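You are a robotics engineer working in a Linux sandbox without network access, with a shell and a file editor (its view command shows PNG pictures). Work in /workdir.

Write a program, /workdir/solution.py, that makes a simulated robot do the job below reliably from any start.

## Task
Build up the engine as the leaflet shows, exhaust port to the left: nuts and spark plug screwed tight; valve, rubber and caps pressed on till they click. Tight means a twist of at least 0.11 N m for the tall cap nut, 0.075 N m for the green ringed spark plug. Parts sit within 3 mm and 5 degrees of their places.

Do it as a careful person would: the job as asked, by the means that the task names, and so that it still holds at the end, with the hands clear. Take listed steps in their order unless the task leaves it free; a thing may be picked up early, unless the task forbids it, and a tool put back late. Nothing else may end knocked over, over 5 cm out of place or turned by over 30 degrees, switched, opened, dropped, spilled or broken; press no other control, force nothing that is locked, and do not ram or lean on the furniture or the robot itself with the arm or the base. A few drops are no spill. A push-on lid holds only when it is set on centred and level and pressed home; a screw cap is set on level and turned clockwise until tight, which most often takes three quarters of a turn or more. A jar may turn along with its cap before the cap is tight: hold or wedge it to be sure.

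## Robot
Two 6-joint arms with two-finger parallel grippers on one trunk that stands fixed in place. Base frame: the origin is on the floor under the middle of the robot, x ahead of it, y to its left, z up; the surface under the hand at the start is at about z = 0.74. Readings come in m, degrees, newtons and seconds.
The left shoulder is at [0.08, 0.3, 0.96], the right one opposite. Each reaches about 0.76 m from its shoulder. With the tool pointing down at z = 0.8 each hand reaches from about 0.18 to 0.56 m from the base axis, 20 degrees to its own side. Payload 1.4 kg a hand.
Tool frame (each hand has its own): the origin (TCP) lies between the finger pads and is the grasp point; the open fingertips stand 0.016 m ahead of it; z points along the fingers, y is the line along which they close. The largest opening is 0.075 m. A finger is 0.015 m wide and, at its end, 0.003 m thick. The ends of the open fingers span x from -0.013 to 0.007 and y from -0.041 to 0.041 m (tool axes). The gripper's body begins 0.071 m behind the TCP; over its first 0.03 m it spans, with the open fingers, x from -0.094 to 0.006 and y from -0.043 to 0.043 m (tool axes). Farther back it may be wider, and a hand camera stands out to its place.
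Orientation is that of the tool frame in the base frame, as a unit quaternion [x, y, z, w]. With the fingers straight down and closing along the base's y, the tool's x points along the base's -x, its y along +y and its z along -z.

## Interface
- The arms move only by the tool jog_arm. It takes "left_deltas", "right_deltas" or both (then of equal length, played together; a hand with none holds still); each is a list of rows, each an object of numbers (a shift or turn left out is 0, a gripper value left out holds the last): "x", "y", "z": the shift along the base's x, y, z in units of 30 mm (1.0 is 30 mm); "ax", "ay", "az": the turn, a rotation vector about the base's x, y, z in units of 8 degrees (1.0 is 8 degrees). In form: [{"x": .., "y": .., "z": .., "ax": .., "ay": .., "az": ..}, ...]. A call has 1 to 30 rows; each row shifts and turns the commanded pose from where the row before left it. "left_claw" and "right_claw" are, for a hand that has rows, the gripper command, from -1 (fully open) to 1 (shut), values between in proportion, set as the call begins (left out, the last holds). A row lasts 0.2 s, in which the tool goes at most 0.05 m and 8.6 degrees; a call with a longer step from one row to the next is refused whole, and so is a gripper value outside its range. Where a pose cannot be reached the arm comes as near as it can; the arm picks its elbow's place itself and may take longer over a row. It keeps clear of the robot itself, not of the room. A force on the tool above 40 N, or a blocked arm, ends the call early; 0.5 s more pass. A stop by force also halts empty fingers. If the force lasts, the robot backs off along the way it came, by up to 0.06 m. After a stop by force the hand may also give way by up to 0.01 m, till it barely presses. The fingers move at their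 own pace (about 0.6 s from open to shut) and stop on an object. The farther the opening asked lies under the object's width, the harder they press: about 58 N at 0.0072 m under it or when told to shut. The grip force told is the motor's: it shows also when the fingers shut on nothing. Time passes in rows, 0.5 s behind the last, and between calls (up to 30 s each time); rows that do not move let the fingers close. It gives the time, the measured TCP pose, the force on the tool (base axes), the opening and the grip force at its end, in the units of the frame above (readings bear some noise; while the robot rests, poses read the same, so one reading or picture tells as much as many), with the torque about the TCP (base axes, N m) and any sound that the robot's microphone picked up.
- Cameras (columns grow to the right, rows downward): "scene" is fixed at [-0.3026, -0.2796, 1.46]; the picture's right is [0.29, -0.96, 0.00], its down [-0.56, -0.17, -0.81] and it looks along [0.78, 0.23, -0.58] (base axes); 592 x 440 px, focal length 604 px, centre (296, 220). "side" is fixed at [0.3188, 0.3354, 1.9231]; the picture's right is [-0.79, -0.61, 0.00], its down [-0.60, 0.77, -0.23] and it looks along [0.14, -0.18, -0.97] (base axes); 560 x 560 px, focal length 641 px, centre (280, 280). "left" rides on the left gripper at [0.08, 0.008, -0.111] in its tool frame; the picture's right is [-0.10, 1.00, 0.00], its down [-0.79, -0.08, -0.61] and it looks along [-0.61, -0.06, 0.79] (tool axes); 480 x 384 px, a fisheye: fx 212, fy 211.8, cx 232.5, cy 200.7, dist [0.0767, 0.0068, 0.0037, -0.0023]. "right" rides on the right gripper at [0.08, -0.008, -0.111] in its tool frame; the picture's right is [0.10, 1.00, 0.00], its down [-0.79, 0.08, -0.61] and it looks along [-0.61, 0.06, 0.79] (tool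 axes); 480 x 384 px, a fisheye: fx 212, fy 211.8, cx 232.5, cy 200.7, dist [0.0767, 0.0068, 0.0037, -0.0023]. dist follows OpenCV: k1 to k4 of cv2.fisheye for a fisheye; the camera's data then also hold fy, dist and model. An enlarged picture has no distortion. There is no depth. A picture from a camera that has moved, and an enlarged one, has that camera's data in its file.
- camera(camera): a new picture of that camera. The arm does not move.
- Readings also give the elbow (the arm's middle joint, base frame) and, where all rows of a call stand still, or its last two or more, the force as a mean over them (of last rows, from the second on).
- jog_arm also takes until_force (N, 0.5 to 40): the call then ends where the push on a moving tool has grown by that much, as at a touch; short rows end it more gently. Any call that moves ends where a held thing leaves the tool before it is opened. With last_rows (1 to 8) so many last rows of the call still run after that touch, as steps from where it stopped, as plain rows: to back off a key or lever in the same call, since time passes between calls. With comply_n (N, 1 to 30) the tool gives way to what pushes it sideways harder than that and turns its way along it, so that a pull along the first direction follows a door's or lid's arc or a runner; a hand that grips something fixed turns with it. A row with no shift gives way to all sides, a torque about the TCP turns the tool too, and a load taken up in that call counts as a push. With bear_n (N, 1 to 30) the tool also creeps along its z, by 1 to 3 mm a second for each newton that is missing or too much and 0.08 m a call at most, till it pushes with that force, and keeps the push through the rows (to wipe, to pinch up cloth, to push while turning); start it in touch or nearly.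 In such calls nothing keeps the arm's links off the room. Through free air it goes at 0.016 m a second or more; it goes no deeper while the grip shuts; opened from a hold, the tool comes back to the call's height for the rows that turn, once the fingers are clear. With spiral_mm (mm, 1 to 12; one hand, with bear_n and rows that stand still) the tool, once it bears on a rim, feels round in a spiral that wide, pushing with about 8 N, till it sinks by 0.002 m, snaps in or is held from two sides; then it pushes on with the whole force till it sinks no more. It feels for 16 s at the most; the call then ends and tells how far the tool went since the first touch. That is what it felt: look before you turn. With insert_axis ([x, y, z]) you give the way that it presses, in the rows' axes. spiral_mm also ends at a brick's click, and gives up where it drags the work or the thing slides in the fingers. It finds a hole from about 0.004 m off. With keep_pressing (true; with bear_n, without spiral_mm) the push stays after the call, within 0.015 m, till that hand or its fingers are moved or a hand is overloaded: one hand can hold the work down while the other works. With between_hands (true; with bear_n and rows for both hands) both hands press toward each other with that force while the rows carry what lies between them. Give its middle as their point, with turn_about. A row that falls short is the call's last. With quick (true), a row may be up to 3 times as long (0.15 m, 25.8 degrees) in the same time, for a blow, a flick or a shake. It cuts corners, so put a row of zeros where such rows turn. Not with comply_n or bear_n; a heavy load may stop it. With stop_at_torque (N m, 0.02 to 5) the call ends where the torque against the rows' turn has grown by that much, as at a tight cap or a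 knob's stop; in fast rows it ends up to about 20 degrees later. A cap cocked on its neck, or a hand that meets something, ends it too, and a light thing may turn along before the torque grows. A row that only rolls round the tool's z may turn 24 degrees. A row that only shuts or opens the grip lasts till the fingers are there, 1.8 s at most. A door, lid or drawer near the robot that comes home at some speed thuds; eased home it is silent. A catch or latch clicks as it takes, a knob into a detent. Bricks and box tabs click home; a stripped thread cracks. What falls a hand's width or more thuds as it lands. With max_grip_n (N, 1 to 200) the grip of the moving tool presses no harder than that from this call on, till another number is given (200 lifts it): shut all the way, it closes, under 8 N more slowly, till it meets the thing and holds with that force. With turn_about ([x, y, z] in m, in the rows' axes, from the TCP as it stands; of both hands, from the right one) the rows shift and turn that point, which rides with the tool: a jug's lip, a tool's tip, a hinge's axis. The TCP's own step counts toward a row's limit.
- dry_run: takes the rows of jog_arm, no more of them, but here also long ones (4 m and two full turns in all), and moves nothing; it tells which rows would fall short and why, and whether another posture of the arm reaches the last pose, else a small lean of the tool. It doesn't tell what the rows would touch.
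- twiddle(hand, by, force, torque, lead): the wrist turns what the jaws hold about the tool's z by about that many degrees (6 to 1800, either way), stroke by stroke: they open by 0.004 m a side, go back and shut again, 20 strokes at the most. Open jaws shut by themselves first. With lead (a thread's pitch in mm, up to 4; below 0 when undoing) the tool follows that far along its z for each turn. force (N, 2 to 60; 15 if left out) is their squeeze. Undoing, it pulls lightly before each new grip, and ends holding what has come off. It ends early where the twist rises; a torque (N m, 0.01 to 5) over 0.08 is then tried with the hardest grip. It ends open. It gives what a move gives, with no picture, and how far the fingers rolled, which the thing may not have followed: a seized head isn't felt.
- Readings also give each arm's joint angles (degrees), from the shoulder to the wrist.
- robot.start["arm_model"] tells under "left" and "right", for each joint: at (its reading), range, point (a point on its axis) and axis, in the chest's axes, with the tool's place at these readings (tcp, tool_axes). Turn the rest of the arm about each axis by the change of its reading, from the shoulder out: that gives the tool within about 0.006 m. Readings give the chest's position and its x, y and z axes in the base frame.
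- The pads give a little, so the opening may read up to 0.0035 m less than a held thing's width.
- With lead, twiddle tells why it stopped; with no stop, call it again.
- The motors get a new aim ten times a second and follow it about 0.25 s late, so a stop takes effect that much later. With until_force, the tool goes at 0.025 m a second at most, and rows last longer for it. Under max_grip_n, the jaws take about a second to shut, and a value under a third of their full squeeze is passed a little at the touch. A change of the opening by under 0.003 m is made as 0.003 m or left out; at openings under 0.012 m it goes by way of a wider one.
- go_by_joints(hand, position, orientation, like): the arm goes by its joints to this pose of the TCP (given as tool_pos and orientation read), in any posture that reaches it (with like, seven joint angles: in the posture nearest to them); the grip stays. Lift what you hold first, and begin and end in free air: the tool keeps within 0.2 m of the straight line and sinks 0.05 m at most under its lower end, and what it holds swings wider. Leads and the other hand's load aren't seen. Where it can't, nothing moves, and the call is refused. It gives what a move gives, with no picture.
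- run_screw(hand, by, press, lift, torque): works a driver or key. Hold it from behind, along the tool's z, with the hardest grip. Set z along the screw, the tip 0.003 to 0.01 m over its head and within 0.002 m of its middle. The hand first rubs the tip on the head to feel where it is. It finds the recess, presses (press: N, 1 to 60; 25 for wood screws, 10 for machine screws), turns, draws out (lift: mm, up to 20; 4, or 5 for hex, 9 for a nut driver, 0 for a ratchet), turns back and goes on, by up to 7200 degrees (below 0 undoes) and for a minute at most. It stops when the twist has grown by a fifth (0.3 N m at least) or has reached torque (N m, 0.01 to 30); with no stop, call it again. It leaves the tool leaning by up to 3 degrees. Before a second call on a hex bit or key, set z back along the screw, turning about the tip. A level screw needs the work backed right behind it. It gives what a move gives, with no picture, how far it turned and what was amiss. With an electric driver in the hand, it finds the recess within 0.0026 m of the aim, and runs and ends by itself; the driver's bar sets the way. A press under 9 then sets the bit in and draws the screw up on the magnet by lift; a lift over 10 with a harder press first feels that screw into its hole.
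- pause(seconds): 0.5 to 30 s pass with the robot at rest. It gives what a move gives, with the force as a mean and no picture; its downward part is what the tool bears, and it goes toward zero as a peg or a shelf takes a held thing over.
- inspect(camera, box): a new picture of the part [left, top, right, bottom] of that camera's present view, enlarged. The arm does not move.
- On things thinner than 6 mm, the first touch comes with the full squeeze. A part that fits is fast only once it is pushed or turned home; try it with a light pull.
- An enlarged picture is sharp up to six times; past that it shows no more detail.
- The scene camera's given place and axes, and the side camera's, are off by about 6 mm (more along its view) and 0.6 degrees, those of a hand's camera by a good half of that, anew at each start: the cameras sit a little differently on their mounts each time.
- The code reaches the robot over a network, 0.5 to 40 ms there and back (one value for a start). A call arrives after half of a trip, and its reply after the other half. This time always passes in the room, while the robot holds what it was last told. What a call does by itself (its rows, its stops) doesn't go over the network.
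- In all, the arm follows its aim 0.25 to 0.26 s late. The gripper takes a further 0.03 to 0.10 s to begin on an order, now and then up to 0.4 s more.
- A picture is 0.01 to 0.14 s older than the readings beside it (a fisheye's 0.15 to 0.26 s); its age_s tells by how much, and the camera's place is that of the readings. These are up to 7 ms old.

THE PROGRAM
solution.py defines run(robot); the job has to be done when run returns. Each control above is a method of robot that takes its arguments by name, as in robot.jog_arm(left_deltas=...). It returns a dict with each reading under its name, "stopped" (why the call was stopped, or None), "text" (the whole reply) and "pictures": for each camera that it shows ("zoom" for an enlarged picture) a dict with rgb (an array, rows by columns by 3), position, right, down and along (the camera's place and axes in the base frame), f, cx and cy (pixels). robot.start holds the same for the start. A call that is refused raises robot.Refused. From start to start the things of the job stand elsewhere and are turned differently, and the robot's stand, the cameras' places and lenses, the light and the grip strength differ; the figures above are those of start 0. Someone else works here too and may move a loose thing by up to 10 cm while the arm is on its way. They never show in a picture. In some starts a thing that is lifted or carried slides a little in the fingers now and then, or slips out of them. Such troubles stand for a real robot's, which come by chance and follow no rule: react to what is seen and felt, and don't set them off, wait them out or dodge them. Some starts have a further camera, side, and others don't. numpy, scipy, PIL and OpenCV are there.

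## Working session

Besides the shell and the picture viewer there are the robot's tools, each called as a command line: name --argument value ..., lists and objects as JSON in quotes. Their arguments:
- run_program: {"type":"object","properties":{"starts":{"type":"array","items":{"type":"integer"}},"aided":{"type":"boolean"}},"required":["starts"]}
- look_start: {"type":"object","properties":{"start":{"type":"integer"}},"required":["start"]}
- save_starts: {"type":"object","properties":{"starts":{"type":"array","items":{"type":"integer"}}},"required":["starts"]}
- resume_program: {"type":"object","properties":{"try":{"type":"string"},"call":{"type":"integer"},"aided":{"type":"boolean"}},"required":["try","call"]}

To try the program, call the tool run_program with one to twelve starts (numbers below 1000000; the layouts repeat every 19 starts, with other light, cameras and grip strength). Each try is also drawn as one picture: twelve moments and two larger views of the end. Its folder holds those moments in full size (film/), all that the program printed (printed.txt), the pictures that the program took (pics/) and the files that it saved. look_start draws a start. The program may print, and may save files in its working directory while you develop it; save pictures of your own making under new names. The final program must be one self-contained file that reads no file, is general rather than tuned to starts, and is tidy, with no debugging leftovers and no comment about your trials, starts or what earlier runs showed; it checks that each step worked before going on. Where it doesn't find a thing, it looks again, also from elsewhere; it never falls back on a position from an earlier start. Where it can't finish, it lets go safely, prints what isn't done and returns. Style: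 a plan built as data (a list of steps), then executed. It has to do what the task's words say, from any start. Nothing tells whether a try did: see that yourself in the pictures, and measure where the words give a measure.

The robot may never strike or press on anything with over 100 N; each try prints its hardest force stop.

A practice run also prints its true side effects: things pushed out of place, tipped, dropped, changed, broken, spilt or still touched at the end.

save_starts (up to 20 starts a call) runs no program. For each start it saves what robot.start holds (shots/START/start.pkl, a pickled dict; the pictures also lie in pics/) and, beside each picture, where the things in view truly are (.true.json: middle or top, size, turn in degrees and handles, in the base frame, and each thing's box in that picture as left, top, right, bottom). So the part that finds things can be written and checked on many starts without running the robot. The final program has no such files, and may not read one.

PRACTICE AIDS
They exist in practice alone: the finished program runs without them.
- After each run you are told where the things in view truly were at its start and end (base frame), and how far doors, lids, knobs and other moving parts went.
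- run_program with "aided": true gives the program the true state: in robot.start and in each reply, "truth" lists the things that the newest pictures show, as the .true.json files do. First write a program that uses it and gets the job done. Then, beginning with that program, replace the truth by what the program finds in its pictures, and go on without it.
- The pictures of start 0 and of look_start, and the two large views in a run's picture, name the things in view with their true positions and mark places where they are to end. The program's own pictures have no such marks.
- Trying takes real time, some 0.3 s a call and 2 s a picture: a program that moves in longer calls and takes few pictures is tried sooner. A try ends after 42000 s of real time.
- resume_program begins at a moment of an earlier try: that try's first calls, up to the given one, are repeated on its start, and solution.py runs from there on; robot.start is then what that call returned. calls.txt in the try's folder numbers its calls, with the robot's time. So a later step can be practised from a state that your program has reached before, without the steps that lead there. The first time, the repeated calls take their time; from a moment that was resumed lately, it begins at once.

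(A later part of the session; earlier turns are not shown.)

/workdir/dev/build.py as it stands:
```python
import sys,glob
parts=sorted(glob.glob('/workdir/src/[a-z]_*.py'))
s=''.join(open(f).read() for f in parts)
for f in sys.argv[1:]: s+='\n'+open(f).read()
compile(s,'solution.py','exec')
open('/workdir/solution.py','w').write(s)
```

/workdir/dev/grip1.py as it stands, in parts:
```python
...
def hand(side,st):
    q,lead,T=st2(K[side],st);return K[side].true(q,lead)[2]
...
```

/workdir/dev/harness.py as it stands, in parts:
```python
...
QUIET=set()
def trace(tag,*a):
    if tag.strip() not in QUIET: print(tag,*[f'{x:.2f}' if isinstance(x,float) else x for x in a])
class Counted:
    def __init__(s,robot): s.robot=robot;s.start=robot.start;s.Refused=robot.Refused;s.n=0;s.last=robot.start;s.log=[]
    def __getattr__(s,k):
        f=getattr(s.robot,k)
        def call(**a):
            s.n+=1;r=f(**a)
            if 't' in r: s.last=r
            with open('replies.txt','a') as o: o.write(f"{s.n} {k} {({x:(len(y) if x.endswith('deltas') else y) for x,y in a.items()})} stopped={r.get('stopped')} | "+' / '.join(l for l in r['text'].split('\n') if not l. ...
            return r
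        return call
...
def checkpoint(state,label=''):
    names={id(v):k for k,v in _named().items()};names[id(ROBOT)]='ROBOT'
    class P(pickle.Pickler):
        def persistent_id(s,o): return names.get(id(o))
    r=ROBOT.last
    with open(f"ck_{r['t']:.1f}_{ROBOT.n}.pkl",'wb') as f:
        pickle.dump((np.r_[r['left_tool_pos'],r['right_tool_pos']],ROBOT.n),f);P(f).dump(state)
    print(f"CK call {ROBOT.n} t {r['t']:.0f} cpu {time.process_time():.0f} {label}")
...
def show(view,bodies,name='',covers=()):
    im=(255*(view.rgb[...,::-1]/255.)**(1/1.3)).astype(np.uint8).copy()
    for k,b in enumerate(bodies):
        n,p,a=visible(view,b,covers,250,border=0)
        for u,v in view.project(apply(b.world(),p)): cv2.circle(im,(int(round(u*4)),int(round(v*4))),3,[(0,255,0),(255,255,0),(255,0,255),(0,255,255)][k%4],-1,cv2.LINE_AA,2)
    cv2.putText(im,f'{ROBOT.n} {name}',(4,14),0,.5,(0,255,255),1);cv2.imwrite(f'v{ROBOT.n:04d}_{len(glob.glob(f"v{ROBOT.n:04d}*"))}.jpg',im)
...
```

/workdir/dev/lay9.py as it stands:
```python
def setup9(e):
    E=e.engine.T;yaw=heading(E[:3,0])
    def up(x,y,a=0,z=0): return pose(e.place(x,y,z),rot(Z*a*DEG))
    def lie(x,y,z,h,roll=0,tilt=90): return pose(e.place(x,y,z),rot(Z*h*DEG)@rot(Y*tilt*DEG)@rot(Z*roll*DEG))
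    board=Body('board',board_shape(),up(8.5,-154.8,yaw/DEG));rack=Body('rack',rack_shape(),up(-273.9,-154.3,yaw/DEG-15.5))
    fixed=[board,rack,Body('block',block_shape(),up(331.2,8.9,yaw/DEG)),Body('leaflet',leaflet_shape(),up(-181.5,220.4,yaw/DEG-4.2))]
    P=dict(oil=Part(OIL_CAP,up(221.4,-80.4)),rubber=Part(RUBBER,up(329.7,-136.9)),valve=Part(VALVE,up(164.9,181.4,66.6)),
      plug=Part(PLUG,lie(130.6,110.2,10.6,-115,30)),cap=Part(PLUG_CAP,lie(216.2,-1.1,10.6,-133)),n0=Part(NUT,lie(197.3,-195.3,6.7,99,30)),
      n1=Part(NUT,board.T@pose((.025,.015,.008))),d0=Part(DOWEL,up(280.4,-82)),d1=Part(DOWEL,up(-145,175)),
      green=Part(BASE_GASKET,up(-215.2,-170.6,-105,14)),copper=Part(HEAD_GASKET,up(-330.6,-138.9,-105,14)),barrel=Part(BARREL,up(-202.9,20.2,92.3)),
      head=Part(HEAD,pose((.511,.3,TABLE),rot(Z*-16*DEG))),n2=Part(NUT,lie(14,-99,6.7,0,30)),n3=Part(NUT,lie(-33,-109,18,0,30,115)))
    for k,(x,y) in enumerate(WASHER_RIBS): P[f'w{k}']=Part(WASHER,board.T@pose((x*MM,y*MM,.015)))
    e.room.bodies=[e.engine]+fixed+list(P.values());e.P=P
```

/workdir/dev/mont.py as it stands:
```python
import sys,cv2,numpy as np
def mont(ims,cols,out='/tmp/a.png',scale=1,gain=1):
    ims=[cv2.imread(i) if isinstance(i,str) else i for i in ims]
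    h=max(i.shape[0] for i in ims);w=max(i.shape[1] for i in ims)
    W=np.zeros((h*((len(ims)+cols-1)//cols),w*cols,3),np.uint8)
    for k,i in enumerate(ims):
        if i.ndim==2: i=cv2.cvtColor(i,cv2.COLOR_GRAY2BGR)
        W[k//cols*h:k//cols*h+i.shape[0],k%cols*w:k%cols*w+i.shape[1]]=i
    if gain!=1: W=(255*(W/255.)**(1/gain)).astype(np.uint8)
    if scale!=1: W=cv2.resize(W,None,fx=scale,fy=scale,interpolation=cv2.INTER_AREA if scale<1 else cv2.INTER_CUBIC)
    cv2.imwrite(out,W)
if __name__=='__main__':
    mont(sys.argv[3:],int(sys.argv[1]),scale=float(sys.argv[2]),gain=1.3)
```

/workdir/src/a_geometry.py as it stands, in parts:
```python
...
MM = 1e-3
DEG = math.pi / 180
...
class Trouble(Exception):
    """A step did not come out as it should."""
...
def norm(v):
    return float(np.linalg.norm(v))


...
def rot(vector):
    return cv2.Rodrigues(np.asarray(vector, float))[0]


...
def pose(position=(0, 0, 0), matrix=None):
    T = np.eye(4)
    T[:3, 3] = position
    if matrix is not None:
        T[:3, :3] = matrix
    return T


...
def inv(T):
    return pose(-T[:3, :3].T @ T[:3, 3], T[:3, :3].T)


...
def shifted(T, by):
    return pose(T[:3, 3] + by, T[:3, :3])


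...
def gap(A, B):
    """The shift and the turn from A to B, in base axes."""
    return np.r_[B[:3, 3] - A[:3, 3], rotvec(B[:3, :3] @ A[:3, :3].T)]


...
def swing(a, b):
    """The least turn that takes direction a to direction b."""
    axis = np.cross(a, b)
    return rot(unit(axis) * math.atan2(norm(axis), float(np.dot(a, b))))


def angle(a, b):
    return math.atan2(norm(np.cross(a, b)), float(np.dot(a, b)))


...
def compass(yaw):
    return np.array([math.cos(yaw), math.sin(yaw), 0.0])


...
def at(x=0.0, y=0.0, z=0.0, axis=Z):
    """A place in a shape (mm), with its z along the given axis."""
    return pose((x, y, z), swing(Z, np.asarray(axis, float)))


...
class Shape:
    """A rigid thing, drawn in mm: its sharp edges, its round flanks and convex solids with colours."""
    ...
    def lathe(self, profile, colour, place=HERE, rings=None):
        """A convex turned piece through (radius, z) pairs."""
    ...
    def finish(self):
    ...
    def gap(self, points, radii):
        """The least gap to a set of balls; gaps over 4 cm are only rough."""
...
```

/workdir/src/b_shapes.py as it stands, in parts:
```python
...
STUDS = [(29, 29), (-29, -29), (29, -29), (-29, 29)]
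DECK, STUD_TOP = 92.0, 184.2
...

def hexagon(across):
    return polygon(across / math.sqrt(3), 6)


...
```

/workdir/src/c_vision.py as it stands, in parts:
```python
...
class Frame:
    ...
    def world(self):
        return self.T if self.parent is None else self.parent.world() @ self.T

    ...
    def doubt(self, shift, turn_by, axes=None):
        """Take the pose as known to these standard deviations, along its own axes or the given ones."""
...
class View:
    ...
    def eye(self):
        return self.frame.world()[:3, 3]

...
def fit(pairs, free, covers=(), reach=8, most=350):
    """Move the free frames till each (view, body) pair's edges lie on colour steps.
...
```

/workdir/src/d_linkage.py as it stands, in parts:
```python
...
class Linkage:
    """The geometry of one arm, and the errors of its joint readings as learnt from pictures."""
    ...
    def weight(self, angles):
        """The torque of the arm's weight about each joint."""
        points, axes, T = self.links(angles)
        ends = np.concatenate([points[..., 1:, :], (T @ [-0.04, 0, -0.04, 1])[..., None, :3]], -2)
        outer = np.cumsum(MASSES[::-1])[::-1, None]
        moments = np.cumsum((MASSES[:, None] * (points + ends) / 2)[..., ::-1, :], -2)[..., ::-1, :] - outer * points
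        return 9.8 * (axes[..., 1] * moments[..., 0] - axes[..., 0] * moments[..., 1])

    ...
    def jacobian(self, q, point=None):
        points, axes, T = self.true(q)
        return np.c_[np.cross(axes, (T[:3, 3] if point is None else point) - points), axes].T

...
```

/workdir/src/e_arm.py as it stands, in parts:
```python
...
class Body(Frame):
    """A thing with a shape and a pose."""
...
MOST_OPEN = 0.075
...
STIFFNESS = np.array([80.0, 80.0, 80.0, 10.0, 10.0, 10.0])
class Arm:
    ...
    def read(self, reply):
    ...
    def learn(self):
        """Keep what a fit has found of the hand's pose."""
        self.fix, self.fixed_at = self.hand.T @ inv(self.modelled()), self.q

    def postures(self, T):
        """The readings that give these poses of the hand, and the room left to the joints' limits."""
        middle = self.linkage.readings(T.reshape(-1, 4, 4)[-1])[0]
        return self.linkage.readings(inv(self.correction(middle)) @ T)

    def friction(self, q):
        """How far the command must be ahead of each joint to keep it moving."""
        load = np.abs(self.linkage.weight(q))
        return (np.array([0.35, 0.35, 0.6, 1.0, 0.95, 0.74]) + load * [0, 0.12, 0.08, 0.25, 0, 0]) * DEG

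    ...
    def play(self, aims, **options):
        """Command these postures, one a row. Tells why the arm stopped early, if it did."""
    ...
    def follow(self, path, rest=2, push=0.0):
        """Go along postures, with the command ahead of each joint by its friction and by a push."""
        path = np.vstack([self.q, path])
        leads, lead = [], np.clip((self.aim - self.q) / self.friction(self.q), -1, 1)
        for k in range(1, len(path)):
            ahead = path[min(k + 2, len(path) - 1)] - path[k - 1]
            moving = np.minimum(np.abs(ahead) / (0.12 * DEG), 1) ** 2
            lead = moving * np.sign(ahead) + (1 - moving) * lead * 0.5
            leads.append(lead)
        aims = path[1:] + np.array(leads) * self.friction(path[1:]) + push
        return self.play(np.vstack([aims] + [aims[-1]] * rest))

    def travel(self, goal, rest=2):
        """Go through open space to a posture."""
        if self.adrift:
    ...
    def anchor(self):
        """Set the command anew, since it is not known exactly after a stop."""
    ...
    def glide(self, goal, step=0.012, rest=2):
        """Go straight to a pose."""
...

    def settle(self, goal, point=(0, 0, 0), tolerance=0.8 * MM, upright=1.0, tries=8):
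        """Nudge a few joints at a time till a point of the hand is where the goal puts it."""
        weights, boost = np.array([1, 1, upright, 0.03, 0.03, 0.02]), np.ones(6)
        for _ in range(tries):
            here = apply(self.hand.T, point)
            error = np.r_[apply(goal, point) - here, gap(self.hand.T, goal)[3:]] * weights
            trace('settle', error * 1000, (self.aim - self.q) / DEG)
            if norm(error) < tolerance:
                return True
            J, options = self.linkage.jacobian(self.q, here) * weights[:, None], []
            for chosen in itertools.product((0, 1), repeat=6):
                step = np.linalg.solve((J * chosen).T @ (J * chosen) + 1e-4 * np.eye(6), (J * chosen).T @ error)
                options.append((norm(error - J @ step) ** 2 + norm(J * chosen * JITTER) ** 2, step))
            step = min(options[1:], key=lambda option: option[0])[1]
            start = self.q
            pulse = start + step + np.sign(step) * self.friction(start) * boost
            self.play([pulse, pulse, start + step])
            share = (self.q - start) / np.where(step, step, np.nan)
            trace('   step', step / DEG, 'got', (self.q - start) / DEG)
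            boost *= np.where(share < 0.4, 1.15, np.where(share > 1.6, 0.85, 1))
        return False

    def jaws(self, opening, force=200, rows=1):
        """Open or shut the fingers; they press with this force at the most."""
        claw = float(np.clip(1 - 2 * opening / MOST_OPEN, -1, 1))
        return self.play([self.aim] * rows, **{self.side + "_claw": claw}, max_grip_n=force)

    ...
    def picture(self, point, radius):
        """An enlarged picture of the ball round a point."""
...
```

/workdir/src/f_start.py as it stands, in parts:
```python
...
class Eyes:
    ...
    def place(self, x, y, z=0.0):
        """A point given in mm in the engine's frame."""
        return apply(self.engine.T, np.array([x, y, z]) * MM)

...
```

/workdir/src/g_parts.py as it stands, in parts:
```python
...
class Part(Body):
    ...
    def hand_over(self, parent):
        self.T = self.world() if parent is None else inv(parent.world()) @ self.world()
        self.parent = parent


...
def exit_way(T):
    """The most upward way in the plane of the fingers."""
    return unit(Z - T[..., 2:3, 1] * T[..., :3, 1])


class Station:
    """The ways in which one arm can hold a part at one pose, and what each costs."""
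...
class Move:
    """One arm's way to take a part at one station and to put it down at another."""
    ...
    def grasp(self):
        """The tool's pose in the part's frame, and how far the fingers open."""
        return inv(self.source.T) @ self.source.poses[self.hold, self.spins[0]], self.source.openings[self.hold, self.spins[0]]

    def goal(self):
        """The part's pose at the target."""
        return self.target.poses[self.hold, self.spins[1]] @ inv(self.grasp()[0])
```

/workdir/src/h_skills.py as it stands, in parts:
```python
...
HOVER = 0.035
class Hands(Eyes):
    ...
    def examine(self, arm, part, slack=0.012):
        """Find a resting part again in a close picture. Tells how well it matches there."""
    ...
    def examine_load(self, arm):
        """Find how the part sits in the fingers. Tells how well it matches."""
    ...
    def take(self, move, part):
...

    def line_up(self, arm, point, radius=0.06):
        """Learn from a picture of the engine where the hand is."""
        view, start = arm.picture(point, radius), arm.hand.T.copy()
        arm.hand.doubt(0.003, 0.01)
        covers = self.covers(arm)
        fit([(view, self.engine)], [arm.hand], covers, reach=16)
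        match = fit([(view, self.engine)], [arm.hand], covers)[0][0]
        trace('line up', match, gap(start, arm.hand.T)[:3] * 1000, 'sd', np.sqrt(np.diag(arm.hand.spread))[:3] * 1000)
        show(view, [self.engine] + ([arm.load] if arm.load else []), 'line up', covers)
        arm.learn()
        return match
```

resume_program --try "017_start9" --call 43

```text
start 9: the program ran to its end; ended at 91 s after 24 calls; force stops 0; side effects: engine dowel is still touched; picture: runs/020_start9/film.png
truly, at the start (base frame, m): base gasket middle [0.32, 0.125, 0.755], turned -105.0 degrees; copper head gasket middle [0.351, 0.241, 0.755], turned -105.0 degrees; finned barrel middle [0.511, 0.103, 0.777], turned 93.0 degrees; cylinder head middle [0.511, 0.3, 0.756], turned -16.0 degrees; hollow dowel middle [0.662, 0.052, 0.748], turned -68.0 degrees; hollow dowel middle [0.408, -0.37, 0.748], turned -119.0 degrees; thick washer middle [0.308, -0.025, 0.756], turned -90.0 degrees; thick washer middle [0.308, -0.075, 0.756], turned -90.0 degrees; thick washer middle [0.308, -0.125, 0.756], turned -90.0 degrees; thick washer middle [0.308, -0.175, 0.756], turned -90.0 degrees; tall cap nut middle [0.392, -0.057, 0.752], turned 65.0 degrees; tall cap nut middle [0.405, -0.104, 0.747], turned -170.0 degrees; tall cap nut middle [0.35, -0.125, 0.761], turned -90.0 degrees; tall cap nut middle [0.293, -0.274, 0.747], turned -171.0 degrees; green ringed spark plug middle [0.586, -0.253, 0.75], turned -114.0 degrees; plug cap middle [0.474, -0.322, 0.75], turned -133.0 degrees
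truly, at the end (base frame, m): base gasket middle [0.32, 0.125, 0.755], turned -105.0 degrees; copper head gasket middle [0.351, 0.241, 0.755], turned -105.0 degrees; finned barrel middle [0.511, 0.103, 0.777], turned 93.0 degrees; cylinder head middle [0.511, 0.3, 0.756], turned -16.0 degrees; hollow dowel middle [0.662, 0.052, 0.748], turned -68.0 degrees; hollow dowel middle [0.519, -0.119, 0.871], turned -44.0 degrees; thick washer middle [0.308, -0.025, 0.756], turned -90.0 degrees; thick washer middle [0.308, -0.075, 0.756], turned -90.0 degrees; thick washer middle [0.308, -0.125, 0.756], turned -90.0 degrees; thick washer middle [0.308, -0.175, 0.756], turned -90.0 degrees; tall cap nut middle [0.392, -0.057, 0.752], turned 65.0 degrees; tall cap nut middle [0.405, -0.104, 0.747], turned -170.0 degrees; tall cap nut middle [0.35, -0.125, 0.761], turned -90.0 degrees; tall cap nut middle [0.293, -0.274, 0.747], turned -171.0 degrees; green ringed spark plug middle [0.586, -0.253, 0.75], turned -114.0 degrees; plug cap middle [0.474, -0.322, 0.75], turned -133.0 degrees
line up 0.95 [ 0.06 -0.55  0.91] sd [0.12 0.08 0.16]
load dowel 0.73 [ 0.27  0.04 -0.56] [-0.07 -0.41  0.15] sd [0.52 0.16 0.22]
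off [ -0.27  -1.48 -60.19]
```

```bash
cd /workdir/runs/020_start9; cut -c1-260 log.txt; python3 ../../dev/mont.py 4 0.8 v*.jpg
```

```text
resumed /workdir/runs/017_start9/ck_50.0_43.pkl
plan dowel right cost 0.77 lean 40 open 24 src q [-15.13  24.32 146.2  -29.83  80.21 -14.44] dst q [ 13.45  38.17  85.29  33.7   55.56 -56.48]
examine dowel 0.95 [ 1.69 -0.73  2.62] [-0.7   0.01  2.29]
settle [-0.54  0.39 -2.22  0.05  0.11  0.02] [-0.07  1.13  0.62 -0.97 -0.85 -0.64]
   step [0.   0.33 0.   0.   0.   0.  ] got [ 0.01  0.3  -0.02 -0.01  0.1  -0.  ]
settle [ 0.66  0.35 -0.13  0.04 -0.07  0.  ] [-0.01  0.03  0.02  0.01 -0.1   0.  ]
grip 8.50 37.20
load dowel 0.96 [ 0.05 -0.06 -0.23] [ 0.01 -0.29 -0.01] sd [0.38 0.15 0.12]
line up 0.98 [ 0.36 -1.64  0.14] sd [0.25 0.16 0.26]
load dowel 1.00 [ 0.05 -0.02 -0.17] [ 0.02 -0.54 -0.05] sd [0.38 0.15 0.13]
settle [-0.4   2.08  1.05 -0.1  -0.25  0.11] [ 0.49 -1.98  0.96 -1.02  1.05 -0.07]
   step [ 0.25 -0.27  0.    0.    0.    0.  ] got [ 0.25  0.01  0.08 -0.07 -0.03  0.01]
settle [ 0.93 -1.32  1.34 -0.03 -0.22 -0.05] [-0.01 -0.28 -0.08  0.07  0.03 -0.01]
   step [ 0.   -0.4   0.    0.    0.49  0.  ] got [ 0.03 -0.   -0.03  0.02  0.23 -0.  ]
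settle [ 0.89 -1.3   1.36  0.03 -0.21 -0.05] [-0.03 -0.4   0.03 -0.02  0.25  0.  ]
   step [ 0.   -0.4   0.    0.    0.47  0.  ] got [-0.03 -0.05  0.04 -0.03  0.3  -0.01]
settle [ 0.32  0.21  1.46  0.19 -0.15  0.01] [ 0.03 -0.36 -0.04  0.03  0.17  0.01]
   step [ 0.   -0.36  0.    0.    0.    0.  ] got [-0.04 -0.5  -0.08  0.02 -0.02  0.01]
settle [-0.47  0.7  -1.23  0.13  0.2   0.05] [ 0.04  0.14  0.08 -0.02  0.02 -0.01]
   step [ 0.    0.34  0.    0.   -0.26  0.  ] got [-0.03  0.89  0.08 -0.01 -0.09 -0.  ]
settle [ 0.36  1.04  3.14  0.27 -0.36  0.05] [ 0.03 -0.55 -0.08  0.01 -0.17  0.  ]
   step [ 0.   -0.75  0.    0.   -0.28  0.  ] got [ 0.   -0.7  -0.   -0.01 -0.2  -0.  ]
settle [ 0.22  0.   -0.14  0.06  0.01  0.01] [-0.   -0.05  0.    0.01 -0.08  0.  ]
line up 0.96 [ 0.29 -0.41  0.1 ] sd [0.15 0.11 0.19]
off [ 0.07 -0.44  3.37]
CK call 63 t 78 cpu 1 over stud
t: 90.3
left_tool_pos: [0.2328, 0.2878, 1.0245]
left_orientation: [0.04, 0.927, -0.011, 0.372]
left_ft_force: [-0.7, -0.6, 1.1]
left_mean force: [0.27, -0.49, 1.5]
left_ft_torque: [-0.06, 0.12, 0.01]
left_opening: 0.06
left_grasp_force: 0.0
left_joint angles: [4.3, -52.4, 0.0, 130.9, 57.8, 90.1, -0.6]
left_elbow: [-0.1289, 0.3141, 1.1211]
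right_tool_pos: [0.5191, -0.1232, 0.8827]
right_orientation: [-0.588, 0.734, 0.19, 0.281]
right_ft_force: [-0.1, -1.5, 2.6]
right_mean force: [1.43, -0.05, 2.81]
right_ft_torque: [-0.04, 0.14, -0.01]
right_opening: 0.0085
right_grasp_force: 37.2
right_joint angles: [14.1, 35.9, 0.0, 83.2, 37.5, 57.0, -56.4]
right_elbow: [0.23, -0.257, 1.174]
right joints allow a turn about the tool's z of: [180.0, -60.0]
chest position: [-0.0001, 0.0002, 0.9601]
chest axes: [[1.0, 0.0, 0.0], [0.0, 1.0, 0.0], [0.0, 0.0, 1.0]]
off [ -0.08  -0.28 -61.08]
line up 0.95 [ 0.06 -0.55  0.91] sd [0.12 0.08 0.16]
load dowel 0.73 [ 0.27  0.04 -0.56] [-0.07 -0.41  0.15] sd [0.52 0.16 0.22]
off [ -0.27  -1.48 -60.19]
```

View /tmp/a.png

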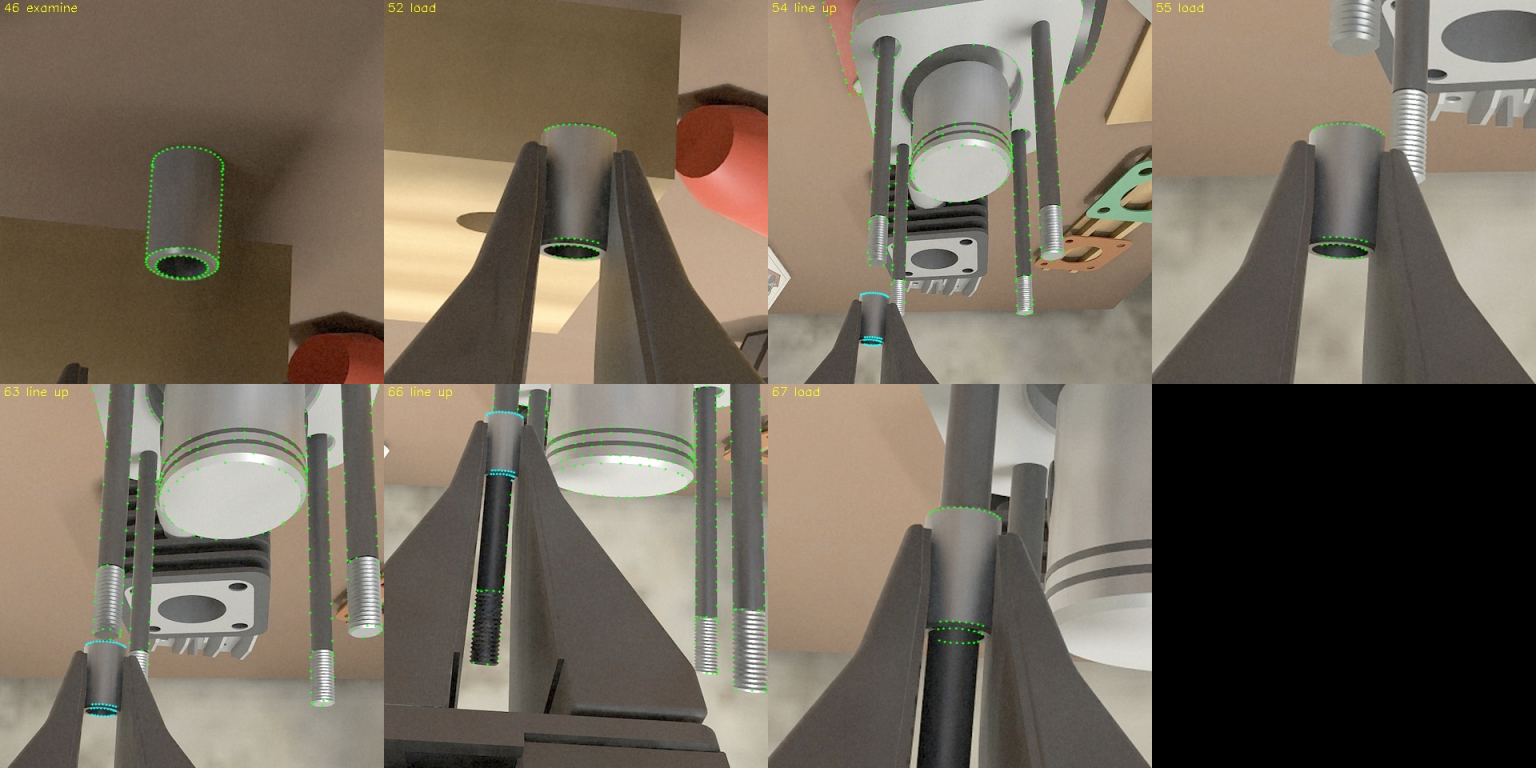

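```bash
cd /workdir/dev; cat >> lay9.py <<'E'
def plan(e,part,T,sides=(0,1),rise=.035,extra=None,skip=(),src=None):
    best=None
    for k in sides:
        arm=e.arms[k];m=Move(Station(arm,part,part.T,HOVER,True,src),Station(arm,part,T,rise,False,extra,skip));c=m.settle()
        if c<np.inf and (best is None or c<best[0]): best=c,m
    c,m=best;g,o=m.grasp()
    print('plan',part.name,m.arm.side,'cost %.2f'%c,'lean %.0f'%(angle(g[:3,2],-Z)/DEG),'open',round(o*1000),'src q',m.source.q[m.hold,m.spins[0]]/DEG,'dst q',m.target.q[m.hold,m.spins[1]]/DEG)
    return m
def said(r): return ' / '.join(l for l in r['text'].split('\n') if not l.startswith(('left','right','chest')))+f" stopped={r['stopped']}"
E
cat > exp11.py <<'E'
def script(robot,e):
    QUIET.update({'settle','step'})
    arm=e.arms[1];part=arm.load;G=part.world();G=pose(e.place(29,29,STUD_TOP),swing(G[:3,2],Z)@G[:3,:3])
    tool=lambda h,d=0:shifted(G,Z*h+d)@inv(part.T)
    rng=np.random.default_rng(1)
    for r_ in (.8,1.2,1.2,1.6,2,2,2.5,3):
        d=compass(rng.uniform(0,6.28))*r_*MM
        arm.settle(tool(.003,d),part.T[:3,3],upright=.5,tolerance=.6*MM)
        e.line_up(arm,e.place(10,10,160),.05)
        print('OFF',(part.world()[:3,3]-G[:3,3])*1000,'t',arm.reply['t'])
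        r=robot.jog_arm(**{arm.side+'_deltas':[{}]},bear_n=4,spiral_mm=3,insert_axis=[0,0,-1]);arm.aim=None;arm.read(r);print(said(r),r['right_ft_force'])
        print('  -> ',(part.world()[:3,3]-G[:3,3])*1000)
        print(arm.glide(tool(.012),step=.008));arm.anchor();e.line_up(arm,e.place(10,10,160),.05);e.examine_load(arm);arm.glide(tool(.004,0),step=.005)
E
python3 build.py harness.py lay9.py exp11.py
```

```text
(no output)
```

resume_program --try "020_start9" --call 63

```text
start 9: the program ran to its end; ended at 284 s after 104 calls; force stops 0; side effects: engine dowel is still touched; picture: runs/021_start9/film.png
truly, at the start (base frame, m): base gasket middle [0.32, 0.125, 0.755], turned -105.0 degrees; copper head gasket middle [0.351, 0.241, 0.755], turned -105.0 degrees; finned barrel middle [0.511, 0.103, 0.777], turned 93.0 degrees; cylinder head middle [0.511, 0.3, 0.756], turned -16.0 degrees; hollow dowel middle [0.662, 0.052, 0.748], turned -68.0 degrees; hollow dowel middle [0.408, -0.37, 0.748], turned -119.0 degrees; thick washer middle [0.308, -0.025, 0.756], turned -90.0 degrees; thick washer middle [0.308, -0.075, 0.756], turned -90.0 degrees; thick washer middle [0.308, -0.125, 0.756], turned -90.0 degrees; thick washer middle [0.308, -0.175, 0.756], turned -90.0 degrees; tall cap nut middle [0.392, -0.057, 0.752], turned 65.0 degrees; tall cap nut middle [0.405, -0.104, 0.747], turned -170.0 degrees; tall cap nut middle [0.35, -0.125, 0.761], turned -90.0 degrees; tall cap nut middle [0.293, -0.274, 0.747], turned -171.0 degrees; green ringed spark plug middle [0.586, -0.253, 0.75], turned -114.0 degrees; plug cap middle [0.474, -0.322, 0.75], turned -133.0 degrees
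truly, at the end (base frame, m): base gasket middle [0.32, 0.125, 0.755], turned -105.0 degrees; copper head gasket middle [0.351, 0.241, 0.755], turned -105.0 degrees; finned barrel middle [0.511, 0.103, 0.777], turned 93.0 degrees; cylinder head middle [0.511, 0.3, 0.756], turned -16.0 degrees; hollow dowel middle [0.662, 0.052, 0.748], turned -68.0 degrees; hollow dowel middle [0.518, -0.119, 0.932], turned -41.0 degrees; thick washer middle [0.308, -0.025, 0.756], turned -90.0 degrees; thick washer middle [0.308, -0.075, 0.756], turned -90.0 degrees; thick washer middle [0.308, -0.125, 0.756], turned -90.0 degrees; thick washer middle [0.308, -0.175, 0.756], turned -90.0 degrees; tall cap nut middle [0.392, -0.057, 0.752], turned 65.0 degrees; tall cap nut middle [0.405, -0.104, 0.747], turned -170.0 degrees; tall cap nut middle [0.35, -0.125, 0.761], turned -90.0 degrees; tall cap nut middle [0.293, -0.274, 0.747], turned -171.0 degrees; green ringed spark plug middle [0.586, -0.253, 0.75], turned -114.0 degrees; plug cap middle [0.474, -0.322, 0.75], turned -133.0 degrees
None
line up 0.96 [-0.06  0.16  0.02] sd [0.15 0.1  0.18]
load dowel 1.00 [-0.11  0.07 -0.1 ] [-0.06  0.42  0.11] sd [0.38 0.17 0.12]
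```

```bash
cd /workdir/runs/021_start9; cut -c1-330 log.txt
```

```text
resumed /workdir/runs/020_start9/ck_77.7_63.pkl
line up 0.96 [ 0.13 -0.5  -0.01] sd [0.15 0.1  0.19]
OFF [-0.3  -0.26  3.28] t 78.9
t: 91.5 stopped=None [-0.2, 0.7, 3.9]
  ->  [  0.32  -0.22 -60.67]
None
line up 0.98 [-0.17  0.44 -0.18] sd [0.15 0.1  0.18]
load dowel 0.96 [-0.    0.03 -0.13] [-0.04 -0.06  0.08] sd [0.39 0.16 0.13]
line up 0.97 [-0.09  0.4   0.19] sd [0.16 0.1  0.18]
OFF [ 0.98 -0.22  2.76] t 102.7
t: 115.3 stopped=None [-0.7, -0.1, 2.9]
  ->  [  0.23  -0.16 -62.74]
None
line up 0.98 [-0.03 -0.35  0.08] sd [0.15 0.1  0.18]
load dowel 0.90 [-0.11  0.01  0.22] [-0.02  0.18  0.03] sd [0.43 0.15 0.14]
line up 0.97 [-0.08  0.48 -0.35] sd [0.15 0.1  0.19]
OFF [0.92 0.94 4.6 ] t 130.0
t: 139.2 / the right tool went since the first touch: [0.0, -0.0009, -0.0612] stopped=None [0.2, -0.7, 3.3]
  ->  [  0.11   0.7  -62.13]
None
line up 0.98 [ 0.13 -0.32  0.32] sd [0.14 0.1  0.18]
load dowel 0.88 [ 0.02 -0.06 -0.09] [ 0.15  0.16 -0.27] sd [0.42 0.15 0.14]
line up 0.97 [ 0.23  0.07 -0.19] sd [0.15 0.1  0.19]
OFF [ 1.66 -0.21  2.36] t 150.4
t: 163.0 stopped=None [0.0, 0.7, 4.0]
  ->  [  0.77  -0.2  -62.41]
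None
line up 0.98 [-0.27  0.07  0.02] sd [0.15 0.1  0.18]
load dowel 0.94 [-0.    0.03  0.03] [ 0.02  0.14 -0.04] sd [0.39 0.15 0.13]
line up 0.97 [ 0.22 -0.68  0.12] sd [0.15 0.1  0.18]
OFF [-0.74  1.71  2.87] t 178.0
t: 195.8 / the right tool went since the first touch: [0.0001, -0.0001, -0.0004] stopped=None [0.1, -0.1, 9.1]
  ->  [ 1.87  1.5  -1.29]
None
line up 0.97 [-0.16  0.01  0.09] sd [0.15 0.1  0.19]
load dowel 0.99 [ 0.06  0.01 -0.32] [-0.02  0.43  0.04] sd [0.39 0.17 0.12]
line up 0.97 [ 0.27 -0.02  0.02] sd [0.15 0.1  0.18]
OFF [-1.6   2.04  2.29] t 208.5
t: 226.4 / the right tool went since the first touch: [0.0002, -0.0002, -0.0004] stopped=None [3.2, 0.0, 8.6]
  ->  [ 0.95  3.6  -0.97]
None
line up 0.97 [-0.03  0.1  -0.39] sd [0.15 0.1  0.19]
load dowel 1.00 [ 0.1  -0.02 -0.24] [ 0.02  0.03 -0.04] sd [0.38 0.17 0.12]
line up 0.97 [ 0.07 -0.11  0.06] sd [0.15 0.11 0.18]
OFF [ 1.24 -2.22  3.27] t 235.6
t: 248.2 stopped=None [-0.6, -0.1, 3.1]
  ->  [  0.33  -0.57 -61.06]
None
line up 0.98 [-0.    0.01  0.19] sd [0.14 0.1  0.18]
load dowel 0.96 [ 0.09 -0.03 -0.1 ] [-0.02  0.04  0.04] sd [0.4  0.16 0.12]
line up 0.98 [-0.09  0.18 -0.6 ] sd [0.15 0.1  0.18]
OFF [-2.05  1.54  5.22] t 262.9
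t: 280.7 / the right tool went since the first touch: [0.0, -0.0002, -0.0005] stopped=None [-5.0, 1.1, 6.6]
  ->  [-0.1   0.97 -2.4 ]
None
line up 0.96 [-0.06  0.16  0.02] sd [0.15 0.1  0.18]
load dowel 1.00 [-0.11  0.07 -0.1 ] [-0.06  0.42  0.11] sd [0.38 0.17 0.12]
```

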